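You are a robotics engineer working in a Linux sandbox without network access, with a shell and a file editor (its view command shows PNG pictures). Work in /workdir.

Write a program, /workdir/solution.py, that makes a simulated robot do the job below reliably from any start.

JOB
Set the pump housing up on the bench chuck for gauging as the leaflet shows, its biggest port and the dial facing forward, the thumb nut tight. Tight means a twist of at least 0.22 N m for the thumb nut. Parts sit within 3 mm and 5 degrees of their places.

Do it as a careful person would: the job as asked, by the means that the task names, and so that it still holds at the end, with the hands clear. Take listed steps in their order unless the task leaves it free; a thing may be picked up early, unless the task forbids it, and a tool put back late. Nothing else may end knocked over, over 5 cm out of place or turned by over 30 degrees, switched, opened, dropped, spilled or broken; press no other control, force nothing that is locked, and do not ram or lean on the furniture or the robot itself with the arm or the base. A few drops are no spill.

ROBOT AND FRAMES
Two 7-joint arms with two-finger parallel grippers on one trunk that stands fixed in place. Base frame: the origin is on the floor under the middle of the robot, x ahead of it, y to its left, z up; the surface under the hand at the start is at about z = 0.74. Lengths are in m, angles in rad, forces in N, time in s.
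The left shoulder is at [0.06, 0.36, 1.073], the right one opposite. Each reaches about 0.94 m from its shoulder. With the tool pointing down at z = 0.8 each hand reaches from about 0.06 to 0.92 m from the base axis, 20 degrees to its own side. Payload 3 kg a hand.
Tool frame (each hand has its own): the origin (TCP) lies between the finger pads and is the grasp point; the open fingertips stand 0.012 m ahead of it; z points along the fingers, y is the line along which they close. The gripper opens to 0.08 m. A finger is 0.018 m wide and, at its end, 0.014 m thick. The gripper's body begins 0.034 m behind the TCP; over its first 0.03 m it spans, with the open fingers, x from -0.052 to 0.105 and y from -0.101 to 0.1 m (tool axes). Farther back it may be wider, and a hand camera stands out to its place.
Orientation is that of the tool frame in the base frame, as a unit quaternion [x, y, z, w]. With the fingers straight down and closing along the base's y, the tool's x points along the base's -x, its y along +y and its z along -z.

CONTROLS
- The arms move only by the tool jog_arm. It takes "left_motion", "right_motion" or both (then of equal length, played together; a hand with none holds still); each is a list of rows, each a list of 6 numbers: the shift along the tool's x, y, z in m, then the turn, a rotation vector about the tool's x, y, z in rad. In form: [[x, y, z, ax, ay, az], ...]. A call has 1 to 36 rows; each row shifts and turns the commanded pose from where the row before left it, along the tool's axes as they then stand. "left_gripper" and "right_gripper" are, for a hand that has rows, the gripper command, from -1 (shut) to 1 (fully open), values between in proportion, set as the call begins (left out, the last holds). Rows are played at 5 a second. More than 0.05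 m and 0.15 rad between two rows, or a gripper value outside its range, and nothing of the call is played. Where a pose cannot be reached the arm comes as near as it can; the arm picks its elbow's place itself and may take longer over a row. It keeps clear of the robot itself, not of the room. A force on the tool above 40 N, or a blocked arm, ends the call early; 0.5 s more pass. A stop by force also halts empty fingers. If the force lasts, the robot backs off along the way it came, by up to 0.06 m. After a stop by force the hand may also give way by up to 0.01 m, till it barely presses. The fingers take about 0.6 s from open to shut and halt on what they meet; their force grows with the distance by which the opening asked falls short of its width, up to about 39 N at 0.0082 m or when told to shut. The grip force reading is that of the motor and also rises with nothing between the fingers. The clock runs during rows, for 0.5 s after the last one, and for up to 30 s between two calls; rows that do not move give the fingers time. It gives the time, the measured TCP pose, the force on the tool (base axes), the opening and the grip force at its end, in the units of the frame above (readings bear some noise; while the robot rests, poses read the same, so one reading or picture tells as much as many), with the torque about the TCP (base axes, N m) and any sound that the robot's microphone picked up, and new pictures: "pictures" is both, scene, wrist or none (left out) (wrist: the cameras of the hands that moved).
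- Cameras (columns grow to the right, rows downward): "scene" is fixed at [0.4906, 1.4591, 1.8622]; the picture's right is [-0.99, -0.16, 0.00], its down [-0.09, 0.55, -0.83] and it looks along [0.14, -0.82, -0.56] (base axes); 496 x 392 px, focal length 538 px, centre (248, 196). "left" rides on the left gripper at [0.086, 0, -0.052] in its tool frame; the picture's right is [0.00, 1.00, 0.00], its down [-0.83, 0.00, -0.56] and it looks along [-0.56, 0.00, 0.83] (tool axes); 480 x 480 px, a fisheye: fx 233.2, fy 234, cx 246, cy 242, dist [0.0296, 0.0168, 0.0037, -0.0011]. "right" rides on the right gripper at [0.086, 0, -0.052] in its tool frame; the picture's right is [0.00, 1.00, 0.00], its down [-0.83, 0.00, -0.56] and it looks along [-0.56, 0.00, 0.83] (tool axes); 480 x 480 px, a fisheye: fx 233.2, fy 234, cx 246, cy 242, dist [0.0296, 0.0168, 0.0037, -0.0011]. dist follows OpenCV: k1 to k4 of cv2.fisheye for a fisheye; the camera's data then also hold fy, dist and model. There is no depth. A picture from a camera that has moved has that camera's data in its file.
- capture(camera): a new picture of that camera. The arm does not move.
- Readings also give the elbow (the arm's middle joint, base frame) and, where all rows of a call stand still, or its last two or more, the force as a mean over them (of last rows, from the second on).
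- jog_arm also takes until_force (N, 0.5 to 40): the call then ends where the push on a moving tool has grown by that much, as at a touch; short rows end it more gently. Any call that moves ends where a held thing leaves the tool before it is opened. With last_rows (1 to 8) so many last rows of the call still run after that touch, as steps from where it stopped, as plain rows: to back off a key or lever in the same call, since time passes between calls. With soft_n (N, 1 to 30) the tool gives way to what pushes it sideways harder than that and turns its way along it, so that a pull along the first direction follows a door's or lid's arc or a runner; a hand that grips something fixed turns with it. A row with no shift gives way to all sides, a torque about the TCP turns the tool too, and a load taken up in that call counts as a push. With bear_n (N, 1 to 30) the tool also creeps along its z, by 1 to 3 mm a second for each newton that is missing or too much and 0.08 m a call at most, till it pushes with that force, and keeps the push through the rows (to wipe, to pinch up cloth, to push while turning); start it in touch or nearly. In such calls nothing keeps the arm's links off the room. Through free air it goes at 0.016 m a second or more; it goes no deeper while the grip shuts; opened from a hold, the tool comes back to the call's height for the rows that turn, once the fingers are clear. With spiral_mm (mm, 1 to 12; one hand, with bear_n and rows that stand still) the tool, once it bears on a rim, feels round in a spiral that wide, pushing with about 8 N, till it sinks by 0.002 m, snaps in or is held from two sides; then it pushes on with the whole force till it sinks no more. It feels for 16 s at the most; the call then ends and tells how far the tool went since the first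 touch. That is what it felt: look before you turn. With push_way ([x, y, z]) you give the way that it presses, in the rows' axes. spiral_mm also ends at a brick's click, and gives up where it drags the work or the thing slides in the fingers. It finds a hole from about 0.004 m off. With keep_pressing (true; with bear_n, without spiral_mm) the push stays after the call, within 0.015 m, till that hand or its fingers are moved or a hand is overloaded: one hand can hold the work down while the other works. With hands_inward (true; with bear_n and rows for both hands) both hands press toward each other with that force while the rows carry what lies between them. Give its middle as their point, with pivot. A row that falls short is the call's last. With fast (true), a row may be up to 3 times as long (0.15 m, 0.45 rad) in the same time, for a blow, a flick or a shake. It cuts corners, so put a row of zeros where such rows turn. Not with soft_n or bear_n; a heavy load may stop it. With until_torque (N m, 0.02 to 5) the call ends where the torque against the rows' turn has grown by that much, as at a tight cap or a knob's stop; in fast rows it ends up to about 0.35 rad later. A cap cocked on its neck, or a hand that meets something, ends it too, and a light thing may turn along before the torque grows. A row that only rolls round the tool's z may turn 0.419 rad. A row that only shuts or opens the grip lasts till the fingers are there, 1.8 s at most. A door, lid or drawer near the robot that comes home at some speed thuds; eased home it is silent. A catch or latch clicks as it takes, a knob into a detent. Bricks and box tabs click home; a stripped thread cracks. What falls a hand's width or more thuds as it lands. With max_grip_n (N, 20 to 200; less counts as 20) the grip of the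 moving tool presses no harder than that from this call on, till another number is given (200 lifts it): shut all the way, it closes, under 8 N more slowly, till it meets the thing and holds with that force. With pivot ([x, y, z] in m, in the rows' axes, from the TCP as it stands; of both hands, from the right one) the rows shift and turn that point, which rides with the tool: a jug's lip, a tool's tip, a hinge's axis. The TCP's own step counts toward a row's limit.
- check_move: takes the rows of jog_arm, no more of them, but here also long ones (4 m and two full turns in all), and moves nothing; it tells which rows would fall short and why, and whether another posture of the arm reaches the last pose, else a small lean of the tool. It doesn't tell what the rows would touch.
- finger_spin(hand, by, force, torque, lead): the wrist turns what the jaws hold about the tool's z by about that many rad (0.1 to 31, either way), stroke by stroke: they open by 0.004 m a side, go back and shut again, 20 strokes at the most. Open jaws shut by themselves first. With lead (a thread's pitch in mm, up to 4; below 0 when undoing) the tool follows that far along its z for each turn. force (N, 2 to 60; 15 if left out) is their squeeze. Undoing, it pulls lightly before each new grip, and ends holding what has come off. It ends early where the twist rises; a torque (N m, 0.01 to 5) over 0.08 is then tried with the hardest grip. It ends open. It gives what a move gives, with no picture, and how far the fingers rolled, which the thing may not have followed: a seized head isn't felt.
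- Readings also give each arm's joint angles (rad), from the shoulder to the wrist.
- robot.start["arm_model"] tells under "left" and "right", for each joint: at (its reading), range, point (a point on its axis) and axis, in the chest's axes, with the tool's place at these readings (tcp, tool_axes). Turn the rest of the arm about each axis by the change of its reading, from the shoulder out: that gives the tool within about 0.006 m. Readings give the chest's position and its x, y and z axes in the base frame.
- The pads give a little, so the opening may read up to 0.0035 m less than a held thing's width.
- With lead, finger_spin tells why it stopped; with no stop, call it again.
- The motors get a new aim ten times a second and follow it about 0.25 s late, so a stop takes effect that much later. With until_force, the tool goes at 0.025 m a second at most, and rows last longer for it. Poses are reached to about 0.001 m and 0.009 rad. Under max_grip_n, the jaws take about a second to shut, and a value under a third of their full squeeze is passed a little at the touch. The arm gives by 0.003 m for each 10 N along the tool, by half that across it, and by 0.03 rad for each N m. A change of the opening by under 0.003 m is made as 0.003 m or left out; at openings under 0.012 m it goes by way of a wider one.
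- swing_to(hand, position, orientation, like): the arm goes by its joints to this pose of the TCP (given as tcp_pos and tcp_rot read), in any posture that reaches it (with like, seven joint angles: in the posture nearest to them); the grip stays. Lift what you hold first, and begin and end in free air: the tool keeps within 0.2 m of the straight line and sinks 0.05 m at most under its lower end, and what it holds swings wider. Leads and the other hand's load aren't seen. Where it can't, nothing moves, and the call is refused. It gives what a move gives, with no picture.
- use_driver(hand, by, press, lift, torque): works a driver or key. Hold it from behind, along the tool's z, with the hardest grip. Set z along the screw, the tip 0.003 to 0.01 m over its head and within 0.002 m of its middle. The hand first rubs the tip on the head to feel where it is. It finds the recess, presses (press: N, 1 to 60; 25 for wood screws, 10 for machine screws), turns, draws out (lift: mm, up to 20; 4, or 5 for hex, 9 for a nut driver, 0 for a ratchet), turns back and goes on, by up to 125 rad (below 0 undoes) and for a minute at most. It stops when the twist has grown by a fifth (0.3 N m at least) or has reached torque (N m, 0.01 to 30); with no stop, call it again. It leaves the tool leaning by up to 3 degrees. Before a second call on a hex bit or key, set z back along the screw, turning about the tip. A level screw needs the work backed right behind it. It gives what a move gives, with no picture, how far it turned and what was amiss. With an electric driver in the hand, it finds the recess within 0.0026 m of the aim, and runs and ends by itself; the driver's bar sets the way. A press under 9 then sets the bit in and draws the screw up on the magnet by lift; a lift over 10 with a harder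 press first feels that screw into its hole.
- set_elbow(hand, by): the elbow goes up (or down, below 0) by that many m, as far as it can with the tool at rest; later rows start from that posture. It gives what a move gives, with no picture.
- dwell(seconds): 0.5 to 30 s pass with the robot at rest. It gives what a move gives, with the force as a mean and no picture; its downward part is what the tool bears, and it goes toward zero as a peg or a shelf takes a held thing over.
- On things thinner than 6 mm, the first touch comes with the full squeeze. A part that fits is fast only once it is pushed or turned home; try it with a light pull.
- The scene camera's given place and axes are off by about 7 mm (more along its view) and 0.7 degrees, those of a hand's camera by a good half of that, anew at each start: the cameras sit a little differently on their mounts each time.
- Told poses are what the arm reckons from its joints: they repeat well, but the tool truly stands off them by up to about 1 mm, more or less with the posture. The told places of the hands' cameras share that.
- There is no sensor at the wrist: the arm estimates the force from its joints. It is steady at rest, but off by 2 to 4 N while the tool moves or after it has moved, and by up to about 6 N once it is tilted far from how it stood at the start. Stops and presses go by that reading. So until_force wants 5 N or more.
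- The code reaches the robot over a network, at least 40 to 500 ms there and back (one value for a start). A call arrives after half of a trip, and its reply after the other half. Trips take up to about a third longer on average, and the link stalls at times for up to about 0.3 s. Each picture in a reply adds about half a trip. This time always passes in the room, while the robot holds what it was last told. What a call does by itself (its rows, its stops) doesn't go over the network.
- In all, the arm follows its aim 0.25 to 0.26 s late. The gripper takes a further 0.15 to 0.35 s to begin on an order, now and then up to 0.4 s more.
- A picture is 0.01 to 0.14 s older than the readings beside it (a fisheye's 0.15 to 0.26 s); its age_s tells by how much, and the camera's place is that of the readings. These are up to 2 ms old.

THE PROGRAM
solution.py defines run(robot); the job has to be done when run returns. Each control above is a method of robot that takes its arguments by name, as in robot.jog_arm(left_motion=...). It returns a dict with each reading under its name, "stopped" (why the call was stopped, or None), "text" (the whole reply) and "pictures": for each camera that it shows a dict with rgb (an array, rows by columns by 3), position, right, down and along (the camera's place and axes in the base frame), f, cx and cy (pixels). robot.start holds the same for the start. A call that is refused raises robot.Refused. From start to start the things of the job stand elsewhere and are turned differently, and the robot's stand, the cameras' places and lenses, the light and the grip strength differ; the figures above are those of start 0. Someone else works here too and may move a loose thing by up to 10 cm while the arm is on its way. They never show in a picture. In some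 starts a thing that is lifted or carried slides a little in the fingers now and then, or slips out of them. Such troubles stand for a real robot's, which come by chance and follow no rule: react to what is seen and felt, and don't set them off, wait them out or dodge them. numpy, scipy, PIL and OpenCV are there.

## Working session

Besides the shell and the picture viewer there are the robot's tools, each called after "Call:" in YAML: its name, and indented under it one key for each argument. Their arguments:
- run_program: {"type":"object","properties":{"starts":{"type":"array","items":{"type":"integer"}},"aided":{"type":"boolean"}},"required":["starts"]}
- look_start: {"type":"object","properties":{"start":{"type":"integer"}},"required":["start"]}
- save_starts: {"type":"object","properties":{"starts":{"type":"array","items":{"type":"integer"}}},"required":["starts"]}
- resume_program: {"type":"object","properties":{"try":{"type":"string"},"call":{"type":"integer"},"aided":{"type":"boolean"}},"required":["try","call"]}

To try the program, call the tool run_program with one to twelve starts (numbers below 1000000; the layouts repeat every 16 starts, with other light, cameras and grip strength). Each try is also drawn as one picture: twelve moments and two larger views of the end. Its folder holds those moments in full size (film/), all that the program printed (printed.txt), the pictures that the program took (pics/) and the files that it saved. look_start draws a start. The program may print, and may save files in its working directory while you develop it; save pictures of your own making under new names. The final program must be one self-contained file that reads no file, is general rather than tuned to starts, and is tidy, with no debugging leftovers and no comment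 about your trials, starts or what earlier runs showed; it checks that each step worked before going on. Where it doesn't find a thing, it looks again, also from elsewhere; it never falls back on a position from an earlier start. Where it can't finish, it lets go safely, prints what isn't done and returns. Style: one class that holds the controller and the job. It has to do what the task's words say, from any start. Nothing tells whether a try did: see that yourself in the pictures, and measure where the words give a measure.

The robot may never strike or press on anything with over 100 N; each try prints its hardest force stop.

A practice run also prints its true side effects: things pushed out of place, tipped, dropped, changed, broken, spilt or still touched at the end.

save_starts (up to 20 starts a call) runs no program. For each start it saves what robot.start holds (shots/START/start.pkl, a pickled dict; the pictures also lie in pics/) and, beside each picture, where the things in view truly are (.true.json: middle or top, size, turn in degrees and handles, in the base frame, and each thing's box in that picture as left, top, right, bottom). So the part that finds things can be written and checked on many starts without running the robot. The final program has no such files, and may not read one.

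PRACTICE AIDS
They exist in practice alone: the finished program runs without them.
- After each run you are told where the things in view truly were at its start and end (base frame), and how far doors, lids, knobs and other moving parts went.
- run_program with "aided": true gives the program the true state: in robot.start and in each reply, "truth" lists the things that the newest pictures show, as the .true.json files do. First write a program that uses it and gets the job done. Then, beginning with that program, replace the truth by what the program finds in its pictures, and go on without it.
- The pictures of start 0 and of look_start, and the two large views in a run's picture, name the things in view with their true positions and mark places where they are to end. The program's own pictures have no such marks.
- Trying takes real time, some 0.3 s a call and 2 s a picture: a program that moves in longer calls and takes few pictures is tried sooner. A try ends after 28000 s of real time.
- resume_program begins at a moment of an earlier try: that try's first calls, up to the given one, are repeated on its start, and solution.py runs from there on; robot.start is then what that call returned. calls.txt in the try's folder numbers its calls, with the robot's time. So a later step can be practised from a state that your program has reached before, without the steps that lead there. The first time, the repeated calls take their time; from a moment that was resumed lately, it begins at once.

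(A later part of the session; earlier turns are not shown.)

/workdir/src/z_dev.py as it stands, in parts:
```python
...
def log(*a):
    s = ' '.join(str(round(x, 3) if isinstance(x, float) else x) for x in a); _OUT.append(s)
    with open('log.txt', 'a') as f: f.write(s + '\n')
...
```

Call:
run_program:
  starts: [0,8,1,3,14,15]
  aided: true

```text
start 0: the program ran to its end; ended at 573 s after 198 calls; force stops 0; side effects: none; picture: runs/015_start0/film.png
truly, at the start (base frame, m): top jaw middle [0.648, 0.136, 0.754], turned -103.0 degrees; top jaw middle [0.645, 0.24, 0.754], turned -100.0 degrees; top jaw middle [0.829, 0.204, 0.754], turned -87.0 degrees; pump housing middle [0.637, 0.36, 0.784], turned -83.0 degrees; setting disc middle [0.607, -0.072, 0.775], turned -71.0 degrees; gauge arm middle [0.696, -0.225, 0.747], turned -65.0 degrees; dial gauge middle [0.802, -0.271, 0.802], turned -81.0 degrees; thumb nut middle [0.665, -0.365, 0.754], turned -125.0 degrees
truly, at the end (base frame, m): top jaw middle [0.775, 0.046, 0.827], turned 60.0 degrees; top jaw middle [0.73, 0.02, 0.827], turned -179.0 degrees; top jaw middle [0.775, -0.006, 0.827], turned -60.0 degrees; pump housing middle [0.757, 0.019, 0.874], turned -103.0 degrees; setting disc middle [0.76, 0.019, 0.899], turned 153.0 degrees; gauge arm middle [0.76, -0.029, 0.972], turned -90.0 degrees; dial gauge middle [0.76, 0.02, 0.991], turned -90.0 degrees; thumb nut middle [0.76, -0.077, 0.993], turned -134.0 degrees
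The set-up is complete.
real s 634 cpu 51 views 64

start 8: the program ran to its end; ended at 662 s after 259 calls; force stops 0; side effects: none; picture: runs/015_start8/film.png
truly, at the start (base frame, m): top jaw middle [0.559, 0.214, 0.754], turned -67.0 degrees; top jaw middle [0.551, 0.127, 0.754], turned -98.0 degrees; top jaw middle [0.667, 0.231, 0.754], turned -69.0 degrees; pump housing middle [0.766, 0.37, 0.784], turned -106.0 degrees; setting disc middle [0.617, -0.054, 0.775], turned -98.0 degrees; gauge arm middle [0.662, -0.198, 0.747], turned -119.0 degrees; dial gauge middle [0.81, -0.248, 0.802], turned -55.0 degrees; thumb nut middle [0.686, -0.3, 0.754], turned -104.0 degrees
truly, at the end (base frame, m): top jaw middle [0.775, -0.006, 0.827], turned -59.0 degrees; top jaw middle [0.73, 0.02, 0.827], turned -180.0 degrees; top jaw middle [0.775, 0.046, 0.827], turned 60.0 degrees; pump housing middle [0.758, 0.019, 0.874], turned -102.0 degrees; setting disc middle [0.761, 0.02, 0.899], turned -95.0 degrees; gauge arm middle [0.76, -0.029, 0.972], turned -90.0 degrees; dial gauge middle [0.76, 0.02, 0.991], turned -90.0 degrees; thumb nut middle [0.76, -0.077, 0.993], turned -128.0 degrees
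Setback: the setting disc slipped out of the fingers.
Setback: the gauge arm slipped out of the fingers.
Setback: the gauge arm slipped out of the fingers.
Setback: the thumb nut slipped out of the fingers.
The set-up is complete.
real s 673 cpu 61 views 82

start 1: the program ran to its end; ended at 611 s after 223 calls; force stops 0; side effects: none; picture: runs/015_start1/film.png
truly, at the start (base frame, m): top jaw middle [0.629, 0.095, 0.754], turned -120.0 degrees; top jaw middle [0.795, 0.229, 0.754], turned -95.0 degrees; top jaw middle [0.69, 0.173, 0.754], turned -51.0 degrees; pump housing middle [0.632, 0.364, 0.784], turned -64.0 degrees; setting disc middle [0.574, -0.127, 0.775], turned -91.0 degrees; gauge arm middle [0.793, -0.205, 0.747], turned -121.0 degrees; dial gauge middle [0.816, -0.323, 0.802], turned -85.0 degrees; thumb nut middle [0.583, -0.324, 0.754], turned -91.0 degrees
truly, at the end (base frame, m): top jaw middle [0.73, 0.02, 0.827], turned -180.0 degrees; top jaw middle [0.775, 0.046, 0.827], turned 60.0 degrees; top jaw middle [0.775, -0.006, 0.827], turned -60.0 degrees; pump housing middle [0.758, 0.019, 0.874], turned -103.0 degrees; setting disc middle [0.76, 0.02, 0.899], turned 134.0 degrees; gauge arm middle [0.76, -0.029, 0.972], turned -90.0 degrees; dial gauge middle [0.76, 0.02, 0.991], turned -90.0 degrees; thumb nut middle [0.76, -0.077, 0.993], turned -96.0 degrees
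The set-up is complete.
real s 673 cpu 56 views 72

start 3: the program ran to its end; ended at 580 s after 212 calls; force stops 0; side effects: none; picture: runs/015_start3/film.png
truly, at the start (base frame, m): top jaw middle [0.575, 0.189, 0.754], turned -90.0 degrees; top jaw middle [0.639, 0.195, 0.754], turned -104.0 degrees; top jaw middle [0.714, 0.186, 0.754], turned -88.0 degrees; pump housing middle [0.79, 0.371, 0.784], turned -54.0 degrees; setting disc middle [0.602, -0.121, 0.775], turned -104.0 degrees; gauge arm middle [0.681, -0.259, 0.747], turned -89.0 degrees; dial gauge middle [0.813, -0.297, 0.802], turned -64.0 degrees; thumb nut middle [0.572, -0.248, 0.754], turned -68.0 degrees
truly, at the end (base frame, m): top jaw middle [0.73, 0.02, 0.827], turned 180.0 degrees; top jaw middle [0.775, 0.046, 0.827], turned 60.0 degrees; top jaw middle [0.775, -0.006, 0.827], turned -60.0 degrees; pump housing middle [0.758, 0.02, 0.874], turned -103.0 degrees; setting disc middle [0.761, 0.02, 0.899], turned 105.0 degrees; gauge arm middle [0.76, -0.029, 0.972], turned -90.0 degrees; dial gauge middle [0.76, 0.02, 0.991], turned -90.0 degrees; thumb nut middle [0.76, -0.077, 0.993], turned -93.0 degrees
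The set-up is complete.
real s 646 cpu 57 views 69

start 14: the program ran to its end; ended at 604 s after 231 calls; force stops 0; side effects: none; picture: runs/015_start14/film.png
truly, at the start (base frame, m): top jaw middle [0.699, 0.14, 0.754], turned -86.0 degrees; top jaw middle [0.809, 0.244, 0.754], turned -68.0 degrees; top jaw middle [0.815, 0.145, 0.754], turned -83.0 degrees; pump housing middle [0.719, 0.388, 0.784], turned -109.0 degrees; setting disc middle [0.605, -0.097, 0.775], turned -91.0 degrees; gauge arm middle [0.634, -0.208, 0.747], turned -52.0 degrees; dial gauge middle [0.83, -0.306, 0.802], turned -68.0 degrees; thumb nut middle [0.721, -0.242, 0.754], turned -62.0 degrees
truly, at the end (base frame, m): top jaw middle [0.775, -0.006, 0.827], turned -60.0 degrees; top jaw middle [0.775, 0.046, 0.827], turned 60.0 degrees; top jaw middle [0.73, 0.02, 0.827], turned -180.0 degrees; pump housing middle [0.757, 0.02, 0.874], turned -102.0 degrees; setting disc middle [0.76, 0.021, 0.899], turned 58.0 degrees; gauge arm middle [0.76, -0.029, 0.972], turned -90.0 degrees; dial gauge middle [0.76, 0.02, 0.991], turned -90.0 degrees; thumb nut middle [0.76, -0.077, 0.993], turned -88.0 degrees
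Setback: something has been moved.
The set-up is complete.
real s 705 cpu 59 views 77

start 15: the program ran to its end; ended at 648 s after 220 calls; force stops 0; side effects: none; picture: runs/015_start15/film.png
truly, at the start (base frame, m): top jaw middle [0.614, 0.252, 0.754], turned -53.0 degrees; top jaw middle [0.637, 0.103, 0.754], turned -114.0 degrees; top jaw middle [0.702, 0.277, 0.754], turned -94.0 degrees; pump housing middle [0.681, 0.389, 0.784], turned -84.0 degrees; setting disc middle [0.596, -0.136, 0.775], turned -121.0 degrees; gauge arm middle [0.755, -0.189, 0.747], turned -100.0 degrees; dial gauge middle [0.843, -0.262, 0.802], turned -104.0 degrees; thumb nut middle [0.628, -0.282, 0.754], turned -87.0 degrees
truly, at the end (base frame, m): top jaw middle [0.73, 0.02, 0.827], turned 180.0 degrees; top jaw middle [0.775, -0.006, 0.827], turned -60.0 degrees; top jaw middle [0.775, 0.046, 0.827], turned 60.0 degrees; pump housing middle [0.757, 0.019, 0.874], turned -103.0 degrees; setting disc middle [0.76, 0.02, 0.899], turned 59.0 degrees; gauge arm middle [0.76, -0.029, 0.972], turned -90.0 degrees; dial gauge middle [0.759, 0.02, 0.991], turned -90.0 degrees; thumb nut middle [0.76, -0.077, 0.993], turned -96.0 degrees
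The set-up is complete.
real s 693 cpu 56 views 71
```

```bash
cd /workdir/runs; cat > ../dev/sum.sh <<'E'
#!/bin/bash
# brief anomalies of runs
for d in /workdir/runs/$1*; do echo "== $(basename $d)"; grep -E "LOST|SETBACK|slid|failed|stopped|spiral|Traceback|Error|SOUND" $d/log.txt | grep -v "rose to the torque" | cut -c1-${2:-150}
python3 - $d <<'P'
import sys,re
t=open(sys.argv[1]+'/log.txt').read()
f=lambda p:[float(x) for x in re.findall(p,t)]
print('  min approach',min(f(r'approach ([\d.]+)'),default=0),'held',min(f(r'held ([\d.]+)'),default=0),'released',min(f(r'released ([\d.]+)'),default=0),'found',min(f(r'found \w+ ([\d.]+)'),default=0),'grip',max(f(r'gripped [\d.]+ ([\d.]+)'),default=0),'base',[(k,float(s)) for k,s in re.findall(r'base (\w+) ([\d.]+)',t) if float(s)<0.45],'spins',t.count(' spin '),'insp',re.findall(r'inspect (\w+ [\d.]+)',t))
P
done
E
chmod +x ../dev/sum.sh; ../dev/sum.sh 015
```

```text
== 015_start0
   slid 0.54 -> 0.64 [-0.18 0.12 3.73 | 0.7 0.2 0.4]
   slid 0.66 -> 0.77 [-0.62 -1.03 0.30 | 0.6 2.8 0.0]
   slid 0.49 -> 0.58 [-1.09 -0.89 0.58 | -0.1 1.3 -0.3]
   slid 0.58 -> 0.77 [-0.67 -1.00 0.34 | 0.5 2.8 -0.0]
  min approach 0.64 held 0.55 released 0.63 found 0.63 grip 39.8 base [('chuck', 0.43), ('chuck', 0.22), ('chuck', 0.17)] spins 3 insp ['housing 0.77', 'disc 0.73', 'arm 0.79', 'nut 0.71', 'dial 0.74']
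== 015_start1
   slid 0.71 -> 0.82 [1.74 -0.40 -1.56 | -0.3 -0.9 -0.1]
   slid 0.76 -> 0.84 [1.85 -0.52 -1.44 | -0.2 -0.7 -0.0]
  min approach 0.67 held 0.52 released 0.57 found 0.71 grip 29.6 base [('chuck', 0.24), ('chuck', 0.21)] spins 3 insp ['housing 0.8', 'disc 0.77', 'arm 0.76', 'nut 0.63', 'dial 0.77']
== 015_start14
  LOST disc fallen False
SETBACK something has been moved t 261.9
  LOST nut fallen False
   slid 0.49 -> 0.59 [-1.28 0.78 1.17 | -0.2 -0.4 0.3]
  min approach 0.0 held 0.48 released 0.62 found 0.6 grip 38.4 base [('chuck', 0.44), ('chuck', 0.22), ('chuck', 0.18)] spins 3 insp ['housing 0.75', 'disc 0.65', 'arm 0.74', 'nut 0.59', 'dial 0.74']
== 015_start15
   slid 0.68 -> 0.81 [1.27 0.17 -1.81 | -0.2 -0.9 -0.1]
   slid 0.76 -> 0.84 [1.41 0.01 -1.64 | -0.1 -0.6 -0.0]
   slid 0.74 -> 0.86 [1.47 -0.02 -1.70 | -0.1 -0.6 -0.0]
  min approach 0.65 held 0.53 released 0.52 found 0.62 grip 29.4 base [('chuck', 0.44), ('chuck', 0.31), ('chuck', 0.28), ('chuck', 0.25), ('chuck', 0.2)] spins 3 insp ['housing 0.78', 'disc 0.75', 'arm 0.67', 'nut 0.58', 'dial 0.74']
== 015_start3
  LOST jaw fallen False
   slid 0.69 -> 0.8 [1.69 0.30 -1.48 | -0.2 -0.8 -0.1]
   slid 0.66 -> 0.79 [1.60 0.23 -1.30 | -0.2 -0.7 -0.1]
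   slid 0.59 -> 0.81 [1.71 0.19 -1.28 | -0.1 -0.6 -0.0]
   stopped: stopped in row 6 (right hand): it sank and bears again, or is held from two sides; the commanded pos
  press {'spiral_mm': 4} [4.10 -1.01 0.22 | -1.3 -5.3 -1.2] [-1.1, 1.2, -0.1]
  min approach 0.6 held 0.54 released 0.6 found 0.67 grip 45.7 base [('chuck', 0.2), ('chuck', 0.2)] spins 3 insp ['housing 0.78', 'disc 0.78', 'arm 0.75', 'nut 0.76', 'dial 0.76']
== 015_start8
  LOST disc fallen True
SETBACK the setting disc slipped out of the fingers t 247.6
   slid 0.77 -> 0.85 [1.58 -0.56 -1.88 | -0.1 -1.2 -0.0]
   slid 0.71 -> 0.8 [1.63 -0.58 -1.96 | -0.0 -1.3 0.0]
   slid 0.66 -> 0.75 [-1.88 0.76 1.21 | -0.2 -2.2 0.2]
   stopped: stopped in row 4 (right hand): the held thing left the tool; the commanded pose is now the measured 
  LOST arm fallen True
SETBACK the gauge arm slipped out of the fingers t 317.0
   slid 0.66 -> 0.82 [-1.69 -0.98 1.29 | -1.0 -0.7 -0.3]
   stopped: stopped in row 5 (right hand): the held thing left the tool; the commanded pose is now the measured 
  LOST arm fallen True
SETBACK the gauge arm slipped out of the fingers t 346.2
   slid 0.73 -> 0.8 [-0.88 0.91 1.07 | -2.3 -0.5 0.2]
   slid 0.71 -> 0.78 [-1.82 0.57 1.87 | -0.8 -0.8 0.0]
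   slid 0.71 -> 0.79 [-1.05 0.86 1.21 | -1.9 -0.6 0.1]
   stopped: stopped in row 3 (right hand): the held thing left the tool; the commanded pose is now the measured 
  LOST nut fallen True
SETBACK the thumb nut slipped out of the fingers t 408.2
  min approach 0.59 held 0.49 released 0.6 found 0.6 grip 28.7 base [] spins 3 insp ['housing 0.78', 'disc 0.67', 'arm 0.66', 'nut 0.46', 'dial 0.72']
```

View /workdir/runs/015_start8/film.png

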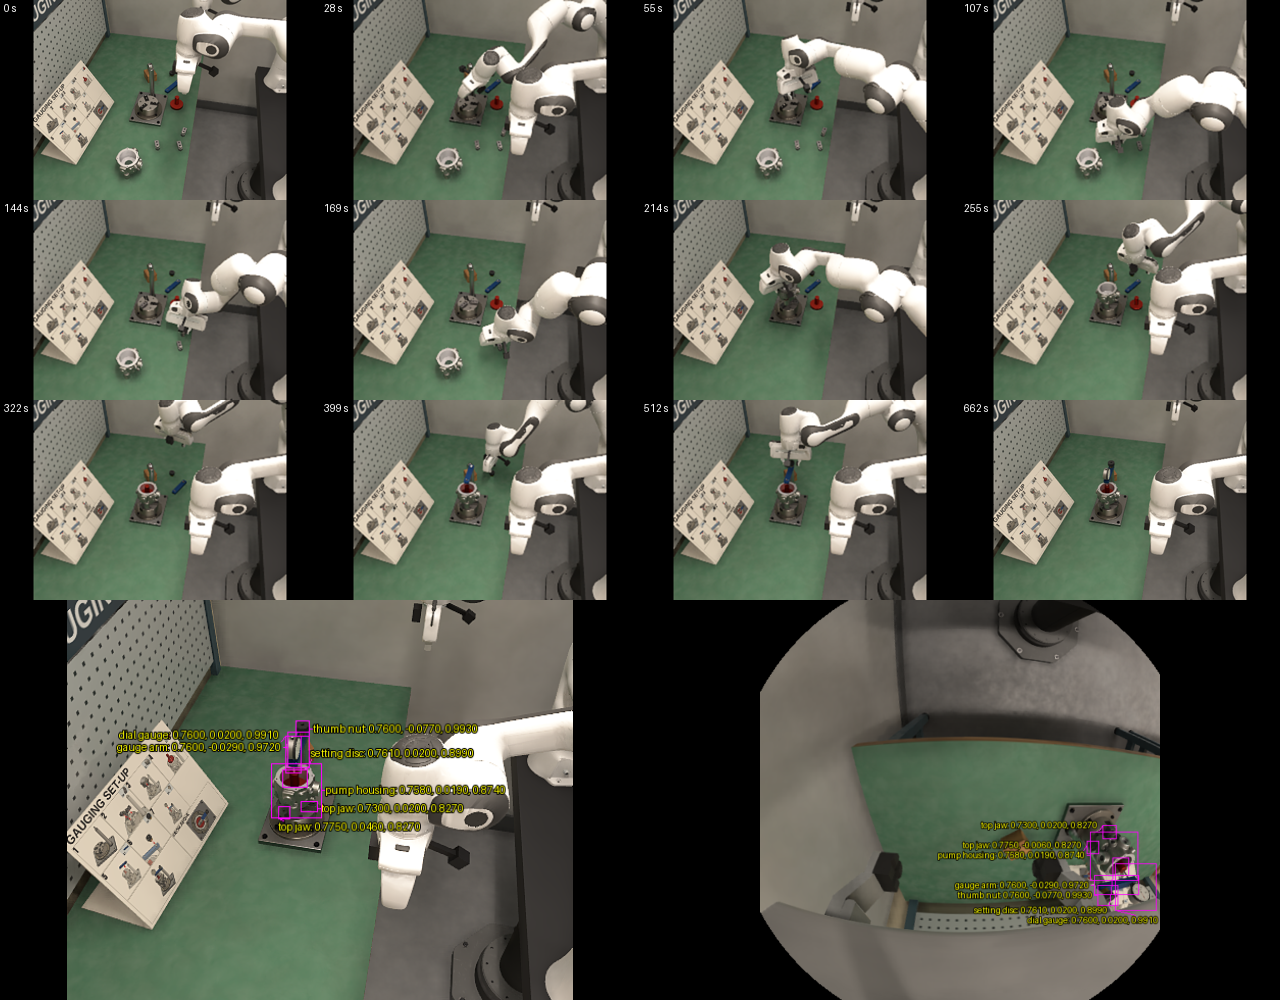

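```bash
cd /workdir; ls; wc -l src/*; cat src/e_job.py
```

```text
dev
pics
runs
shots
solution.py
src
src_v1
start0
  178 src/a_geometry.py
  143 src/b_models.py
  297 src/c_vision.py
   92 src/d_grasps.py
  888 src/e_job.py
   51 src/z_dev.py
 1649 total
# ---------------------------------------------------------------- the robot and its job

HANDS = ('left', 'right')
NAMES = dict(chuck='chuck', leaflet='leaflet', rest='gauge rest', jaw='top jaw', housing='pump housing',
             disc='setting disc', arm='gauge arm', nut='thumb nut', dial='dial gauge')
ORDER = ('jaw', 'jaw', 'jaw', 'housing', 'disc', 'arm', 'nut', 'dial')
CARRIER = dict(jaw='chuck', housing='chuck', disc='housing', arm='chuck', nut='chuck', dial='arm')
# How far, in mm, each part travels from first meeting its seat till it is home.
ENTRY = dict(jaw=10, housing=12, disc=54, arm=29, nut=15, dial=45)
# Expected errors, in mm and degrees: of a thing that stands flat, lies anyhow or is well known,
# and, in the tool's axes, of one that is held as it was gripped or has slid.
FLAT = (10, 10, 1, 0.3, 0.3, 10)
FREE = (6, 6, 6, 8, 8, 8)
KNOWN = (1.5, 1.5, 1.5, 0.5, 0.5, 0.5)
GRIPPED = (0.3, 0.5, 3, 1, 4, 1)
SLID = (4, 1, 4, 3, 8, 3)
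# Likenesses under which a thing is not there and over which it is.
ABSENT, PRESENT = 0.3, 0.45
NUT_TORQUES = (0.35, 0.35, 0.35, 0.35, 0.3, 0.27)
BENCH_HEIGHT = 0.74
OVER_PARTS = 0.145
STILL = [0.0] * 6


def require(condition, trouble):
    if not condition:
        raise RuntimeError(trouble)


class GaugingSetUp:
    """Drives the two arms, one at a time, through the steps of the leaflet."""

    def __init__(self, robot):
        self.robot = robot
        self.state = robot.start
        self.shoulder, self.roll_range = {}, {}
        for hand in HANDS:
            model = robot.start['arm_model'][hand]
            self.shoulder[hand] = np.add(robot.start['chest position'], model['point'][0])
            sense = np.sign(np.dot(model['axis'][6], model['tool_axes'][2]))
            self.roll_range[hand] = np.sort(sense * np.array(model['range'][6]))
        self.mount = dict.fromkeys(HANDS, MOUNT)
        self.bench_tone = {}
        self.datum = {}
        self.bench = BENCH_HEIGHT
        self.things = [SimpleNamespace(kind=kind, name=NAMES[kind], shape=SHAPES[kind], pose=None, found=False,
                                       fallen=False, seated=False)
                       for kind in ('chuck', 'leaflet', 'housing', 'disc', 'arm', 'dial', 'rest',
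                                    'jaw', 'jaw', 'jaw', 'nut')]
        self.spots = []
        self.views = []
        self.shunned = []
        self.hand = 'left'
        self.load = None
        self.hold = None
        self.nut_tight = False

    # ------------------------------------------------------------ the scene as known

    def every(self, kind):
        return [thing for thing in self.things if thing.kind == kind]

    def the(self, kind):
        return self.every(kind)[0]

    def covers(self, but=None):
        return [(thing.shape, thing.pose) for thing in self.things if thing.found and thing is not but]

    def room(self, points, obstacles):
        """How far the points are from the bench and from the obstacles."""
        least = points[:, 2].min() - self.bench
        for shape, pose in obstacles:
            local = transform(inverse(pose), points)
            near = local[np.linalg.norm(local - shape.centre, axis=1) < shape.radius + 0.04]
            if len(near):
                least = min(least, distance_to(shape, near).min())
        return least

    def seats(self, kind):
        """The poses at which a part of this kind may end."""
        chuck = self.the('chuck').pose
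        turns = range(0, 360, 15)
        if kind == 'jaw':
            seats = [chuck @ level(*polar(JAW_SEAT, slot, CHUCK_TOP) * MM, slot + 180) for slot in SLOTS]
            return [seat for seat in seats
                    if not any(jaw.seated and gap(jaw.pose, seat)[0] < 0.01 for jaw in self.every('jaw'))]
        if kind == 'housing':
            return [chuck @ level(0, 0, (CHUCK_TOP + JAW_TOP) * MM)]
        if kind == 'disc':
            return [self.the('housing').pose @ level(0, 0, HOUSING_FLOOR * MM, degrees) for degrees in turns]
        if kind == 'arm':
            return [chuck @ level(0, POST_Y * MM, POST_SHOULDER * MM, 90)]
        if kind == 'nut':
            return [chuck @ level(0, POST_Y * MM, (POST_SHOULDER + ARM_TOP) * MM, degrees) for degrees in turns]
        hole = transform(self.the('arm').pose, np.array([ARM_REACH, 0, ARM_TOP + DIAL_OVER_SEAT]) * MM)
        return [frame(hole, chuck[:3, :3])]

    def misfit(self, thing, seats):
        """The nearest seat, the part's offset from it in mm, and its angle to it in degrees."""
        seat = min(seats, key=lambda seat: np.dot(gap(seat, thing.pose), (1, 0.01)))
        tilt = np.linalg.norm(swing(seat[:3, 2], thing.pose[:3, 2]))
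        angle = tilt if thing.kind in ROUND else gap(seat, thing.pose)[1]
        return seat, (thing.pose - seat)[:3, 3] / MM, angle / DEGREE

    def next_kind(self):
        return next((kind for kind in ORDER if not all(thing.seated for thing in self.every(kind))), None)

    def judge(self, thing):
        """Notes whether a part whose turn has come sits on its seat."""
        if thing.kind == self.next_kind():
            seat, offset, angle = self.misfit(thing, self.seats(thing.kind))
            free_to_turn = thing.kind in ('housing', 'dial')
            thing.seated = (np.linalg.norm(offset) < 3.5 and angle < (2.5 if free_to_turn else 6)
                            and (thing.kind != 'nut' or self.nut_tight))
            log('  judge', thing.kind, thing.seated, off(thing.pose, seat), versus(self, thing.kind, thing.pose))  # DEV
            if thing.seated and not free_to_turn:
                thing.pose = seat

    def on_thread(self, thing):
        if thing.kind != 'nut':
            return False
        _, offset, angle = self.misfit(thing, self.seats('nut'))
        return np.linalg.norm(offset[:2]) < 3 and abs(offset[2]) < NUT_THREAD + 2 and angle < 6

    def stands_flat(self, thing):
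        standing = lying(thing.kind, Z, self.bench, [0])[0]
        return thing.pose[2, 2] > np.cos(3 * DEGREE) and abs(thing.pose[2, 3] - standing[2, 3]) < 0.003

    def lose(self, thing, fallen):
        log('  LOST', thing.kind, 'fallen', fallen)  # DEV
        thing.found = False
        thing.fallen = thing.fallen or fallen
        self.views = [] if fallen else self.views[-1:]

    # ------------------------------------------------------------ what the arms can reach

    def posture(self, hand, tool):
        """How the arm stands, elbow up, for a tool pose, and how much reach and roll it has left."""
        upper, lower, along = 0.3266, 0.3928, tool[:3, 2]
        flange = tool[:3, 3] - 0.207 * along
        forearm = unit(flange - self.shoulder[hand])
        for _ in range(3):
            outward = unit(forearm - along * (forearm @ along))
            wrist = flange - 0.088 * outward
            span = np.linalg.norm(wrist - self.shoulder[hand])
            toward = (wrist - self.shoulder[hand]) / span
            bend = 0.21 + np.arccos(min(1, (span ** 2 + lower ** 2 - upper ** 2) / (2 * span * lower)))
            forearm = toward * np.cos(bend) + unit(toward * toward[2] - Z) * np.sin(bend)
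        low, high = self.roll_range[hand]
        middle = (low + high) / 2
        roll = (np.arctan2(outward @ tool[:3, 1], -outward @ tool[:3, 0]) - middle + np.pi) % (2 * np.pi) - np.pi
        return SimpleNamespace(wrist=wrist, forearm=forearm, toward=toward, roll=roll + middle,
                               spare_reach=upper + lower - span, spare_roll=(high - low) / 2 - abs(roll),
                               bend=np.arccos(np.clip(forearm @ along, -1, 1)))

    def strain(self, hand, tool):
        """What a pose costs for being near the arm's limits, or like one that went wrong."""
        posture = self.posture(hand, tool)
        if posture.spare_reach < 0.008 or posture.spare_roll < 0.04 or posture.bend < 0.15:
            return np.inf
        failures = sum(hand == other and np.max(np.divide(gap(tool, pose), (0.08, 0.3))) < 1
                       for other, pose in self.shunned)
        return (max(0, 0.03 - posture.spare_reach) * 30 + max(0, 0.3 - posture.spare_roll) * 2
                + max(0, 0.5 - posture.bend) * 2 + 0.5 * failures)

    def hand_room(self, hand, tool, obstacles):
        posture = self.posture(hand, tool)
        forearm = posture.wrist - np.outer(np.arange(5) * 0.04, posture.forearm)
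        arm_room = min((distance_to(shape, transform(inverse(pose), forearm)).min() for shape, pose in obstacles),
                       default=1)
        return min(self.room(transform(tool, np.vstack([GRIPPER.skin, WRIST.skin])), obstacles), arm_room - 0.075)

    def finger_room(self, tool, opening, obstacles):
        return self.room(transform(tool, finger_shape(round(opening)).skin), obstacles)

    def leeway(self, tool):
        """How far the hand, with what it holds, is from everything else at a pose."""
        obstacles = self.covers(self.load)
        least = min(self.hand_room(self.hand, tool, obstacles), self.finger_room(tool, self.opening(), obstacles))
        if self.load:
            least = min(least, self.room(transform(tool @ self.hold.grip, self.load.shape.skin), obstacles))
        return least

    def drawn_in(self, tool):
        """The pose, moved toward the shoulder if the arm would fall short of it."""
        posture = self.posture(self.hand, tool)
        return shifted(tool, -1.1 * max(0, 0.008 - posture.spare_reach) * unit(posture.toward * (1, 1, 0)))

    def stride(self, start, end, step):
        """Poses from start to end that roll the way round which the wrist allows."""
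        tilt = swing(start[:3, 2], end[:3, 2])
        roll = turn_vector((turn(tilt) @ start[:3, :3]).T @ end[:3, :3])[2]
        if abs(roll) > 0.35:
            allowed = self.posture(self.hand, end).roll - self.posture(self.hand, start).roll
            roll += 2 * np.pi * round((allowed - roll) / (2 * np.pi))
        shift = end[:3, 3] - start[:3, 3]
        angle = np.hypot(np.linalg.norm(tilt), roll)
        count = int(max(np.linalg.norm(shift) / step, angle / min(0.13, 5 * step))) + 1
        return [frame(start[:3, 3] + share * shift, turn(share * tilt) @ start[:3, :3] @ turn(share * roll * Z))
                for share in np.arange(1, count + 1) / count]

    def route(self, goal):
        """The lowest clear way to a pose, or None. An empty hand crosses above all loose parts."""
        start = self.tool()
        ends = [(self.leeway(end), end) for end in (start, goal)]
        low, top = sorted((start[2, 3], goal[2, 3]))
        floor = 0 if self.load or np.linalg.norm((goal - start)[:2, 3]) < 0.03 else self.bench + OVER_PARTS

        def margin(pose):
            return min(0.015, *(room - 0.001 + 0.2 * np.linalg.norm((pose - end)[:2, 3]) + 0.02 * gap(pose, end)[1]
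                                for room, end in ends))

        heights = list(max(top, floor) + np.arange(0, 0.36, 0.02))
        for height in [None] * int(low > floor - 0.005) + heights:
            corners = [start, goal]
            if height is not None:
                corners[1:1] = [self.drawn_in(shifted(pose, Z * (height - pose[2, 3]))) for pose in corners]
            poses = []
            for before, after in zip(corners, corners[1:]):
                step = 0.015 if after is goal and height is not None else 0.025
                leg = [self.drawn_in(pose) for pose in self.stride(before, after, step)]
                poses += leg + leg[-1:]
            if all(self.leeway(pose) >= margin(pose) for pose in poses):
                return poses
        return None

    # ------------------------------------------------------------ moving

    def tool(self, hand=None):
        hand = hand or self.hand
        return frame(self.state[hand + '_tcp_pos'], Rotation.from_quat(self.state[hand + '_tcp_rot']).as_matrix())

    def opening(self, hand=None):
        return self.state[(hand or self.hand) + '_width'] / MM

    def note(self, reply):
        """Takes in a reply, and with it where a held part is or that it is gone."""
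        self.state = reply
        if reply['stopped'] and 'as much as was asked' not in reply['stopped']: log('   stopped:', reply['stopped'][:100])  # DEV
        thing = self.load
        if thing:
            thing.pose = self.tool() @ self.hold.grip
            if self.opening() < 0.5 * self.hold.width or reply[self.hand + '_grip_force'] < 3:
                self.load = None
                self.lose(thing, fallen=True)
                self.state = self.robot.dwell(seconds=2)
                raise RuntimeError(f'the {thing.name} slipped out of the fingers')

    def jog(self, rows, opening=None, **options):
        """Plays rows; tells whether nothing stopped the arm."""
        if opening is not None:
            options[self.hand + '_gripper'] = float(np.clip(opening / 40 - 1, -1, 1))
        for first in range(0, len(rows), 36):
            self.note(self.robot.jog_arm(**{self.hand + '_motion': rows[first:first + 36]}, **options))
            if self.state['stopped']:
                break
        return not self.state['stopped']

    def follow(self, poses, **options):
        steps = [inverse(before) @ after for before, after in zip([self.tool()] + poses, poses)]
        return self.jog([[*map(float, step[:3, 3]), *map(float, turn_vector(step))] for step in steps], **options)

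    def glide(self, goal, **options):
        """Moves slowly and straight to a pose."""
        return self.follow(self.stride(self.tool(), goal, 0.012), **options)

    def set_opening(self, opening):
        if abs(opening - self.opening()) > 2:
            self.jog([STILL] * 4, opening)

    def travel(self, goal):
        """Goes to a pose by a clear way; tells whether the hand got there."""
        poses = self.route(goal)
        if poses is not None and self.follow(poses):
            distance, angle = gap(self.tool(), goal)
            if distance < 0.006 and angle < 0.04:
                return True
        log('   travel failed', poses is not None, show(goal, True), show(self.tool(), True), self.state[self.hand + '_joint angles'])  # DEV
        self.shunned.append((self.hand, goal))
        return False

    def park(self):
        """Takes the hand out of the other's way, and the arm back to an easy posture."""
        side = np.sign(self.shoulder[self.hand][1])
        home = frame((0.48, side * 0.4, self.bench + 0.36), axes_along(-Z, Y))
        if gap(self.tool(), home)[0] > 0.01 and not self.travel(home):
            self.glide(shifted(self.tool(), Z * max(0, home[2, 3] - self.tool()[2, 3])), until_force=15)
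            self.note(self.robot.swing_to(hand=self.hand, position=home[:3, 3].tolist(), orientation=[0, 1, 0, 0],
                                          like=list(self.robot.start[self.hand + '_joint angles'])))
< truncated lines 306-602 >

    def scheme(self, things, detours):
        """The first step of a way to seat one of the parts after laying it down so many times."""
        kind = things[0].kind
        if detours == 0:
            return self.plan(things, GRASPS[kind], self.seats(kind), ENTRY[kind] + 10)
        for thing in things:
            start = thing.pose
            for goals in self.layings(thing):
                plans = []
                for _ in range(6):
                    plan = goals and self.plan([thing], GRASPS[kind] + TURNING_GRASPS[kind], goals, 20)
                    if not plan:
                        break
                    thing.pose = plan.goal
                    onward = self.scheme([thing], detours - 1)
                    thing.pose = start
                    if onward:
                        plan.cost += onward.cost
                        plans.append(plan)
                        if onward.cost < 1.2 or detours > 1:
                            break
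                    goals = [goal for goal in goals if gap(goal, plan.goal)[1] > 0.1]
                if plans:
                    return min(plans, key=lambda plan: plan.cost)
        return None

    def choose(self, kind):
        """A plan for a part of this kind, and whether it leads straight to the seat."""
        things = [thing for thing in self.every(kind) if not thing.seated and thing.found]
        require(things, f'a {NAMES[kind]} was not found')
        for detours in range(3):
            plan = self.scheme(things, detours)
            if plan:
                return plan, detours == 0
        raise RuntimeError(f'the fingers cannot get at the {NAMES[kind]}')

    def best_goal(self, goals, rise):
        """The goal that best suits the part as it is now held, or None."""
        grasp = SimpleNamespace(pose=inverse(self.hold.grip), opening=self.hold.opening)
        costs = [self.pose_cost(self.hand, self.load, grasp, goal, rise, slack=0.002)
                 + 0.1 * gap(goal, self.load.pose)[1] for goal in goals]
        return goals[np.argmin(costs)] if min(costs) < np.inf else None

    # ------------------------------------------------------------ handling a part

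    def grip(self, plan):
        """Comes down to a part, checking on the way that it is still there, and closes on it."""
        thing, grasp = plan.thing, plan.grasp
        self.use(plan.hand)
        self.set_opening(grasp.opening)
        self.views = self.views[-2:]
        planned = thing.pose
        before = self.drawn_in(planned @ grasp.pose @ frame(Z * -0.045))
        above = self.drawn_in(shifted(before, Z * max(0, self.bench + OVER_PARTS - before[2, 3])))
        for stop in [above, before][int(gap(above, before)[0] < 0.02):]:
            require(self.travel(stop), f'the hand did not get to the {thing.name}')
            view = self.look()
            covers = self.covers(thing)
            if self.stands_flat(thing):
                thing.pose = fit([view], thing.shape, thing.pose, FLAT, covers, ROUGH + FINE)
            else:
                thing.pose = fit(self.views, thing.shape, thing.pose, FREE, covers, ROUGH + FINE)
            score = likeness(view, thing.shape, fit([view], thing.shape, thing.pose, KNOWN, covers), covers)
            note_fit(view, thing, score)  # DEV
            log(' approach', round(score, 2), show(thing.pose), versus(self, thing.kind, thing.pose))  # DEV
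            if score < ABSENT:
                self.lose(thing, fallen=False)
            known = sum(other.found for other in self.things)
            self.review(view, thing)
            require(thing.found and gap(thing.pose, planned)[0] < 0.008
                    and known == sum(other.found for other in self.things), 'something has been moved')
        goal = thing.pose @ grasp.pose
        self.glide(goal @ frame(Z * -0.025), until_force=8) and self.glide(goal, until_force=8)
        if gap(self.tool(), goal)[0] < 0.003:
            self.set_opening(0)
            log(' gripped', self.opening(), self.state[self.hand + '_grip_force'], off(self.tool(), goal))  # DEV
            if abs(self.opening() - grasp.width) < 4.5:
                grip = inverse(self.tool()) @ thing.pose
                self.load = thing
                self.hold = SimpleNamespace(grip=grip, settled=grip, width=self.opening(), opening=grasp.opening,
                                            likeness=score)
                return
        self.shunned.append((self.hand, goal))
        self.back_off(grasp.opening)
        raise RuntimeError(f'the fingers did not close on the {thing.name}')

    def back_off(self, opening):
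        self.load = None
        self.views = []
        self.set_opening(opening)
        self.glide(self.drawn_in(self.tool() @ frame(Z * -0.045)))

    def check_load(self, view):
        """Finds how the part now sits in the fingers; tells whether it could be made out."""
        thing, hold = self.load, self.hold
        covers = self.covers(thing)

        def trial(grip, spread):
            pose = fit([view], thing.shape, view.tool @ grip, spread, covers, ROUGH + FINE, view.tool)
            return likeness(view, thing.shape, pose, covers), inverse(view.tool) @ pose

        score, grip = trial(hold.settled, GRIPPED)
        down = -view.tool[2, :3]
        for enough, shifts, tips in ((np.inf, [0 * X], [0]),
                                     (0.85 * hold.likeness, [-4 * down, 4 * down, 10 * down, -7 * X, 7 * X], range(-20, 21, 10)),
                                     (PRESENT, [0 * X, 8 * down, 16 * down, -14 * X, 14 * X], range(-105, 106, 15))):
            if score < enough:
                slides = [frame(shift * MM, turn(Y * tip * DEGREE)) for shift in shifts for tip in tips]
                other = max((trial(slide @ hold.settled, SLID) for slide in slides), key=lambda entry: entry[0])
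                if other[0] > score + 0.07:
                    log('   slid', round(score, 2), '->', round(other[0], 2), off(other[1], hold.settled))  # DEV
                    score, grip = other
        if score > ABSENT:
            if np.max(np.divide(gap(grip, hold.settled), (0.003, 0.05))) > 1:
                hold.settled = grip
            hold.grip = grip
            thing.pose = view.tool @ grip
        note_fit(view, thing, score)  # DEV
        log('  held', round(score, 2), off(grip, hold.settled), self.opening())  # DEV
        return score > ABSENT

    def lift(self):
        """Raises the part till it hangs free; a heavy one may swing down in the fingers."""
        thing = self.load
        rise = 55 if thing.kind in ('dial', 'disc') and self.leeway(self.tool()) < -0.003 else 25
        for _ in range(4):
            require(self.glide(shifted(self.tool(), Z * rise * MM)), f'the {thing.name} did not come free')
            view = self.look()
            self.review(view)
            self.check_load(view)
            if self.room(transform(thing.pose, thing.shape.skin), []) > 0.01:
                break

    def line_up(self, goals, carrier, rise):
        """Brings the held part just over the best goal, as a picture shows the two; gives that
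        goal, or None if the part is not held in a way that suits any."""
        thing = self.load
        planned = carrier and carrier.pose
        goal = self.best_goal(goals, rise + 8)
        if goal is None or not self.travel(shifted(goal, Z * (rise + 8) * MM) @ inverse(self.hold.grip)):
            return None
        for _ in range(5):
            view = self.look()
            if not self.check_load(view):
                return None
            if self.best_goal([goal], rise) is None:
                return goal if carrier is None and gap(thing.pose, goal)[1] < 0.7 else None
            aim = goal
            if carrier:
                sighted = fit([view], carrier.shape, planned, KNOWN[:5] + (0.5 if carrier.kind == 'chuck' else 2,),
                              self.covers(carrier))
                score = likeness(view, carrier.shape, sighted, self.covers(carrier))
                log('    base', carrier.kind, round(score, 2), off(sighted, planned))  # DEV
                if score > ABSENT:
                    aim = frame(transform(sighted @ inverse(planned), goal[:3, 3]), goal[:3, :3])
            hover = shifted(aim, Z * rise * MM)
            distance, angle = gap(thing.pose, hover)
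            log('  hover', off(thing.pose, hover))  # DEV
            if distance > 0.012 or angle > 0.1:
                self.travel(hover @ inverse(self.hold.grip))
            elif distance > 0.0006 or angle > 0.01:
                self.glide(hover @ inverse(self.hold.grip))
            if distance < 0.002 and angle < 0.025:
                break
        return aim

    def insert(self, goals, carrier):
        """Lines the held part up with a seat and presses it home; tells whether it went."""
        thing = self.load
        short = NUT_THREAD * (thing.kind == 'nut')
        for attempt in range(4):
            seat = self.line_up(goals, carrier, ENTRY[thing.kind] + 4)
            if seat is None:
                continue
            self.glide(shifted(seat, Z * (short - 3) * MM) @ inverse(self.hold.grip), until_force=8)
            log('  down', off(thing.pose, seat), self.state[self.hand + '_ft_force'])  # DEV
            down = (-self.tool()[2, :3]).tolist()
            for feeling in ({}, dict(spiral_mm=4 + attempt), {}):
                self.jog([STILL] * 6, bear_n=10, push_way=down, **feeling)
                log('  press', feeling, off(thing.pose, seat), self.state[self.hand + '_ft_force'])  # DEV
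                if not feeling and (thing.pose - seat)[2, 3] / MM < short + 3.5:
                    return True
            self.glide(shifted(self.tool(), Z * ((seat - thing.pose)[2, 3] + (ENTRY[thing.kind] + 8) * MM)))
        return False

    def tighten(self):
        """Spins the nut down till the wrist feels the twist that makes it tight."""
        nut = self.load
        self.load = None
        for torque in NUT_TORQUES:
            self.note(self.robot.finger_spin(hand=self.hand, by=31, force=20, torque=torque, lead=1.25))
            log('  spin', self.state['fingers rolled'], self.state[self.hand + '_tcp_pos'], self.state['t'])  # DEV
            if self.state['stopped']:
                break
        self.nut_tight = 'rose to the torque' in (self.state['stopped'] or '')
        nut.pose = self.misfit(nut, self.seats('nut'))[0]

    def release(self, thing):
        """Lets go, backs off and sees where the part has come to rest."""
        self.back_off(max(self.hold.opening, self.opening()))
        self.look()
        expected = thing.pose
        for heading in (None, -40, 50):
            if heading:
                self.look_at(transform(expected, thing.shape.centre), 0.15 + thing.shape.radius, heading, 5)
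            lead = self.weigh(thing, expected, FREE)
            log('  released', round(lead.best, 2), round(lead.score, 2), show(lead.pose))  # DEV
            if lead.best > PRESENT:
                thing.pose = lead.pose
                self.judge(thing)
            if thing.seated:
                return
        if lead.score < PRESENT + 0.1:
            self.lose(thing, fallen=True)

    def set_aside(self, *planned):
        """Puts the held part down in a free place: as planned, or as upright as the grasp allows."""
        thing = self.load
        for goals in [[goal] for goal in planned] + self.layings(thing):
            if thing.kind == 'dial' and goals[0][2, 2] > 0.9:
                if self.best_goal(goals, ENTRY['dial']) is not None and self.insert(goals, self.the('rest')):
                    break
            elif self.line_up(goals, None, 10) is not None:
                break
        self.put_down()
        self.release(thing)

    def put_down(self):
        """Lowers the held part till something bears it."""
        self.glide(shifted(self.tool(), Z * (self.bench - self.tool()[2, 3])), until_force=7)

    def handle(self, kind):
        """One attempt to fit a part of this kind."""
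        plan, direct = self.choose(kind)
        thing = plan.thing
        log('PLAN', kind, plan.hand, direct, round(plan.cost, 2), 'pick', show(thing.pose @ plan.grasp.pose, True), 'place', show(plan.goal @ plan.grasp.pose, True), 't', self.state['t'])  # DEV
        self.grip(plan)
        if not self.on_thread(thing):
            self.lift()
            if not direct:
                return self.set_aside(plan.goal)
            if not self.insert(self.seats(kind), self.the(CARRIER[kind])):
                return self.set_aside()
        if kind == 'nut':
            self.tighten()
        return self.release(thing)

    # ------------------------------------------------------------ the job

    def fit_parts(self):
        """Fits the parts in the leaflet's order, starting a step anew whenever it goes wrong."""
        attempts = dict.fromkeys(ORDER, 0)
        while True:
            kind = self.next_kind()
            try:
                if self.load:
                    self.set_aside()
                self.locate_missing()
                kind = self.next_kind()
                if kind is None:
                    return
                self.handle(kind)
            except (RuntimeError, self.robot.Refused) as trouble:
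                print(f'Setback: {trouble}.')
                log('SETBACK', trouble, 't', self.state['t'])  # DEV
            attempts[kind] += 1
            require(attempts[kind] < 8 + 2 * ORDER.count(kind), f'the {NAMES[kind]} could not be fitted')

    def inspect(self):
        """Looks at the finished set-up from two sides and names what is out of place."""
        self.views = []
        for heading in (-35, 45):
            self.look_at(self.the('housing').pose[:3, 3] + Z * 0.1, 0.22, heading, -15)
        for kind in ORDER[3:]:
            thing = self.the(kind)
            lead = self.weigh(thing, thing.pose, KNOWN[:3] + (1, 1, 3))
            if lead.score > ABSENT:
                thing.pose = lead.pose
                _, offset, angle = self.misfit(thing, self.seats(kind))
                log('inspect', kind, round(lead.score, 2), offset, round(angle, 1))  # DEV
                thing.seated = np.linalg.norm(offset) < 3 and angle < 5

    def stand_clear(self):
        if self.load:
            self.put_down()
            self.back_off(self.hold.opening)
        self.park()

    def work(self):
        for steps in ((self.get_bearings, self.fit_parts, self.inspect), (self.stand_clear,)):
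            try:
                for step in steps:
                    step()
            except (RuntimeError, self.robot.Refused) as trouble:
                print(f'Stopped: {trouble}.')
        undone = [thing.name for thing in self.things if thing.kind in ORDER and not thing.seated]
        print('Not in place: ' + ', '.join(undone) + '.' if undone else 'The set-up is complete.')


def run(robot):
    GaugingSetUp(robot).work()
```

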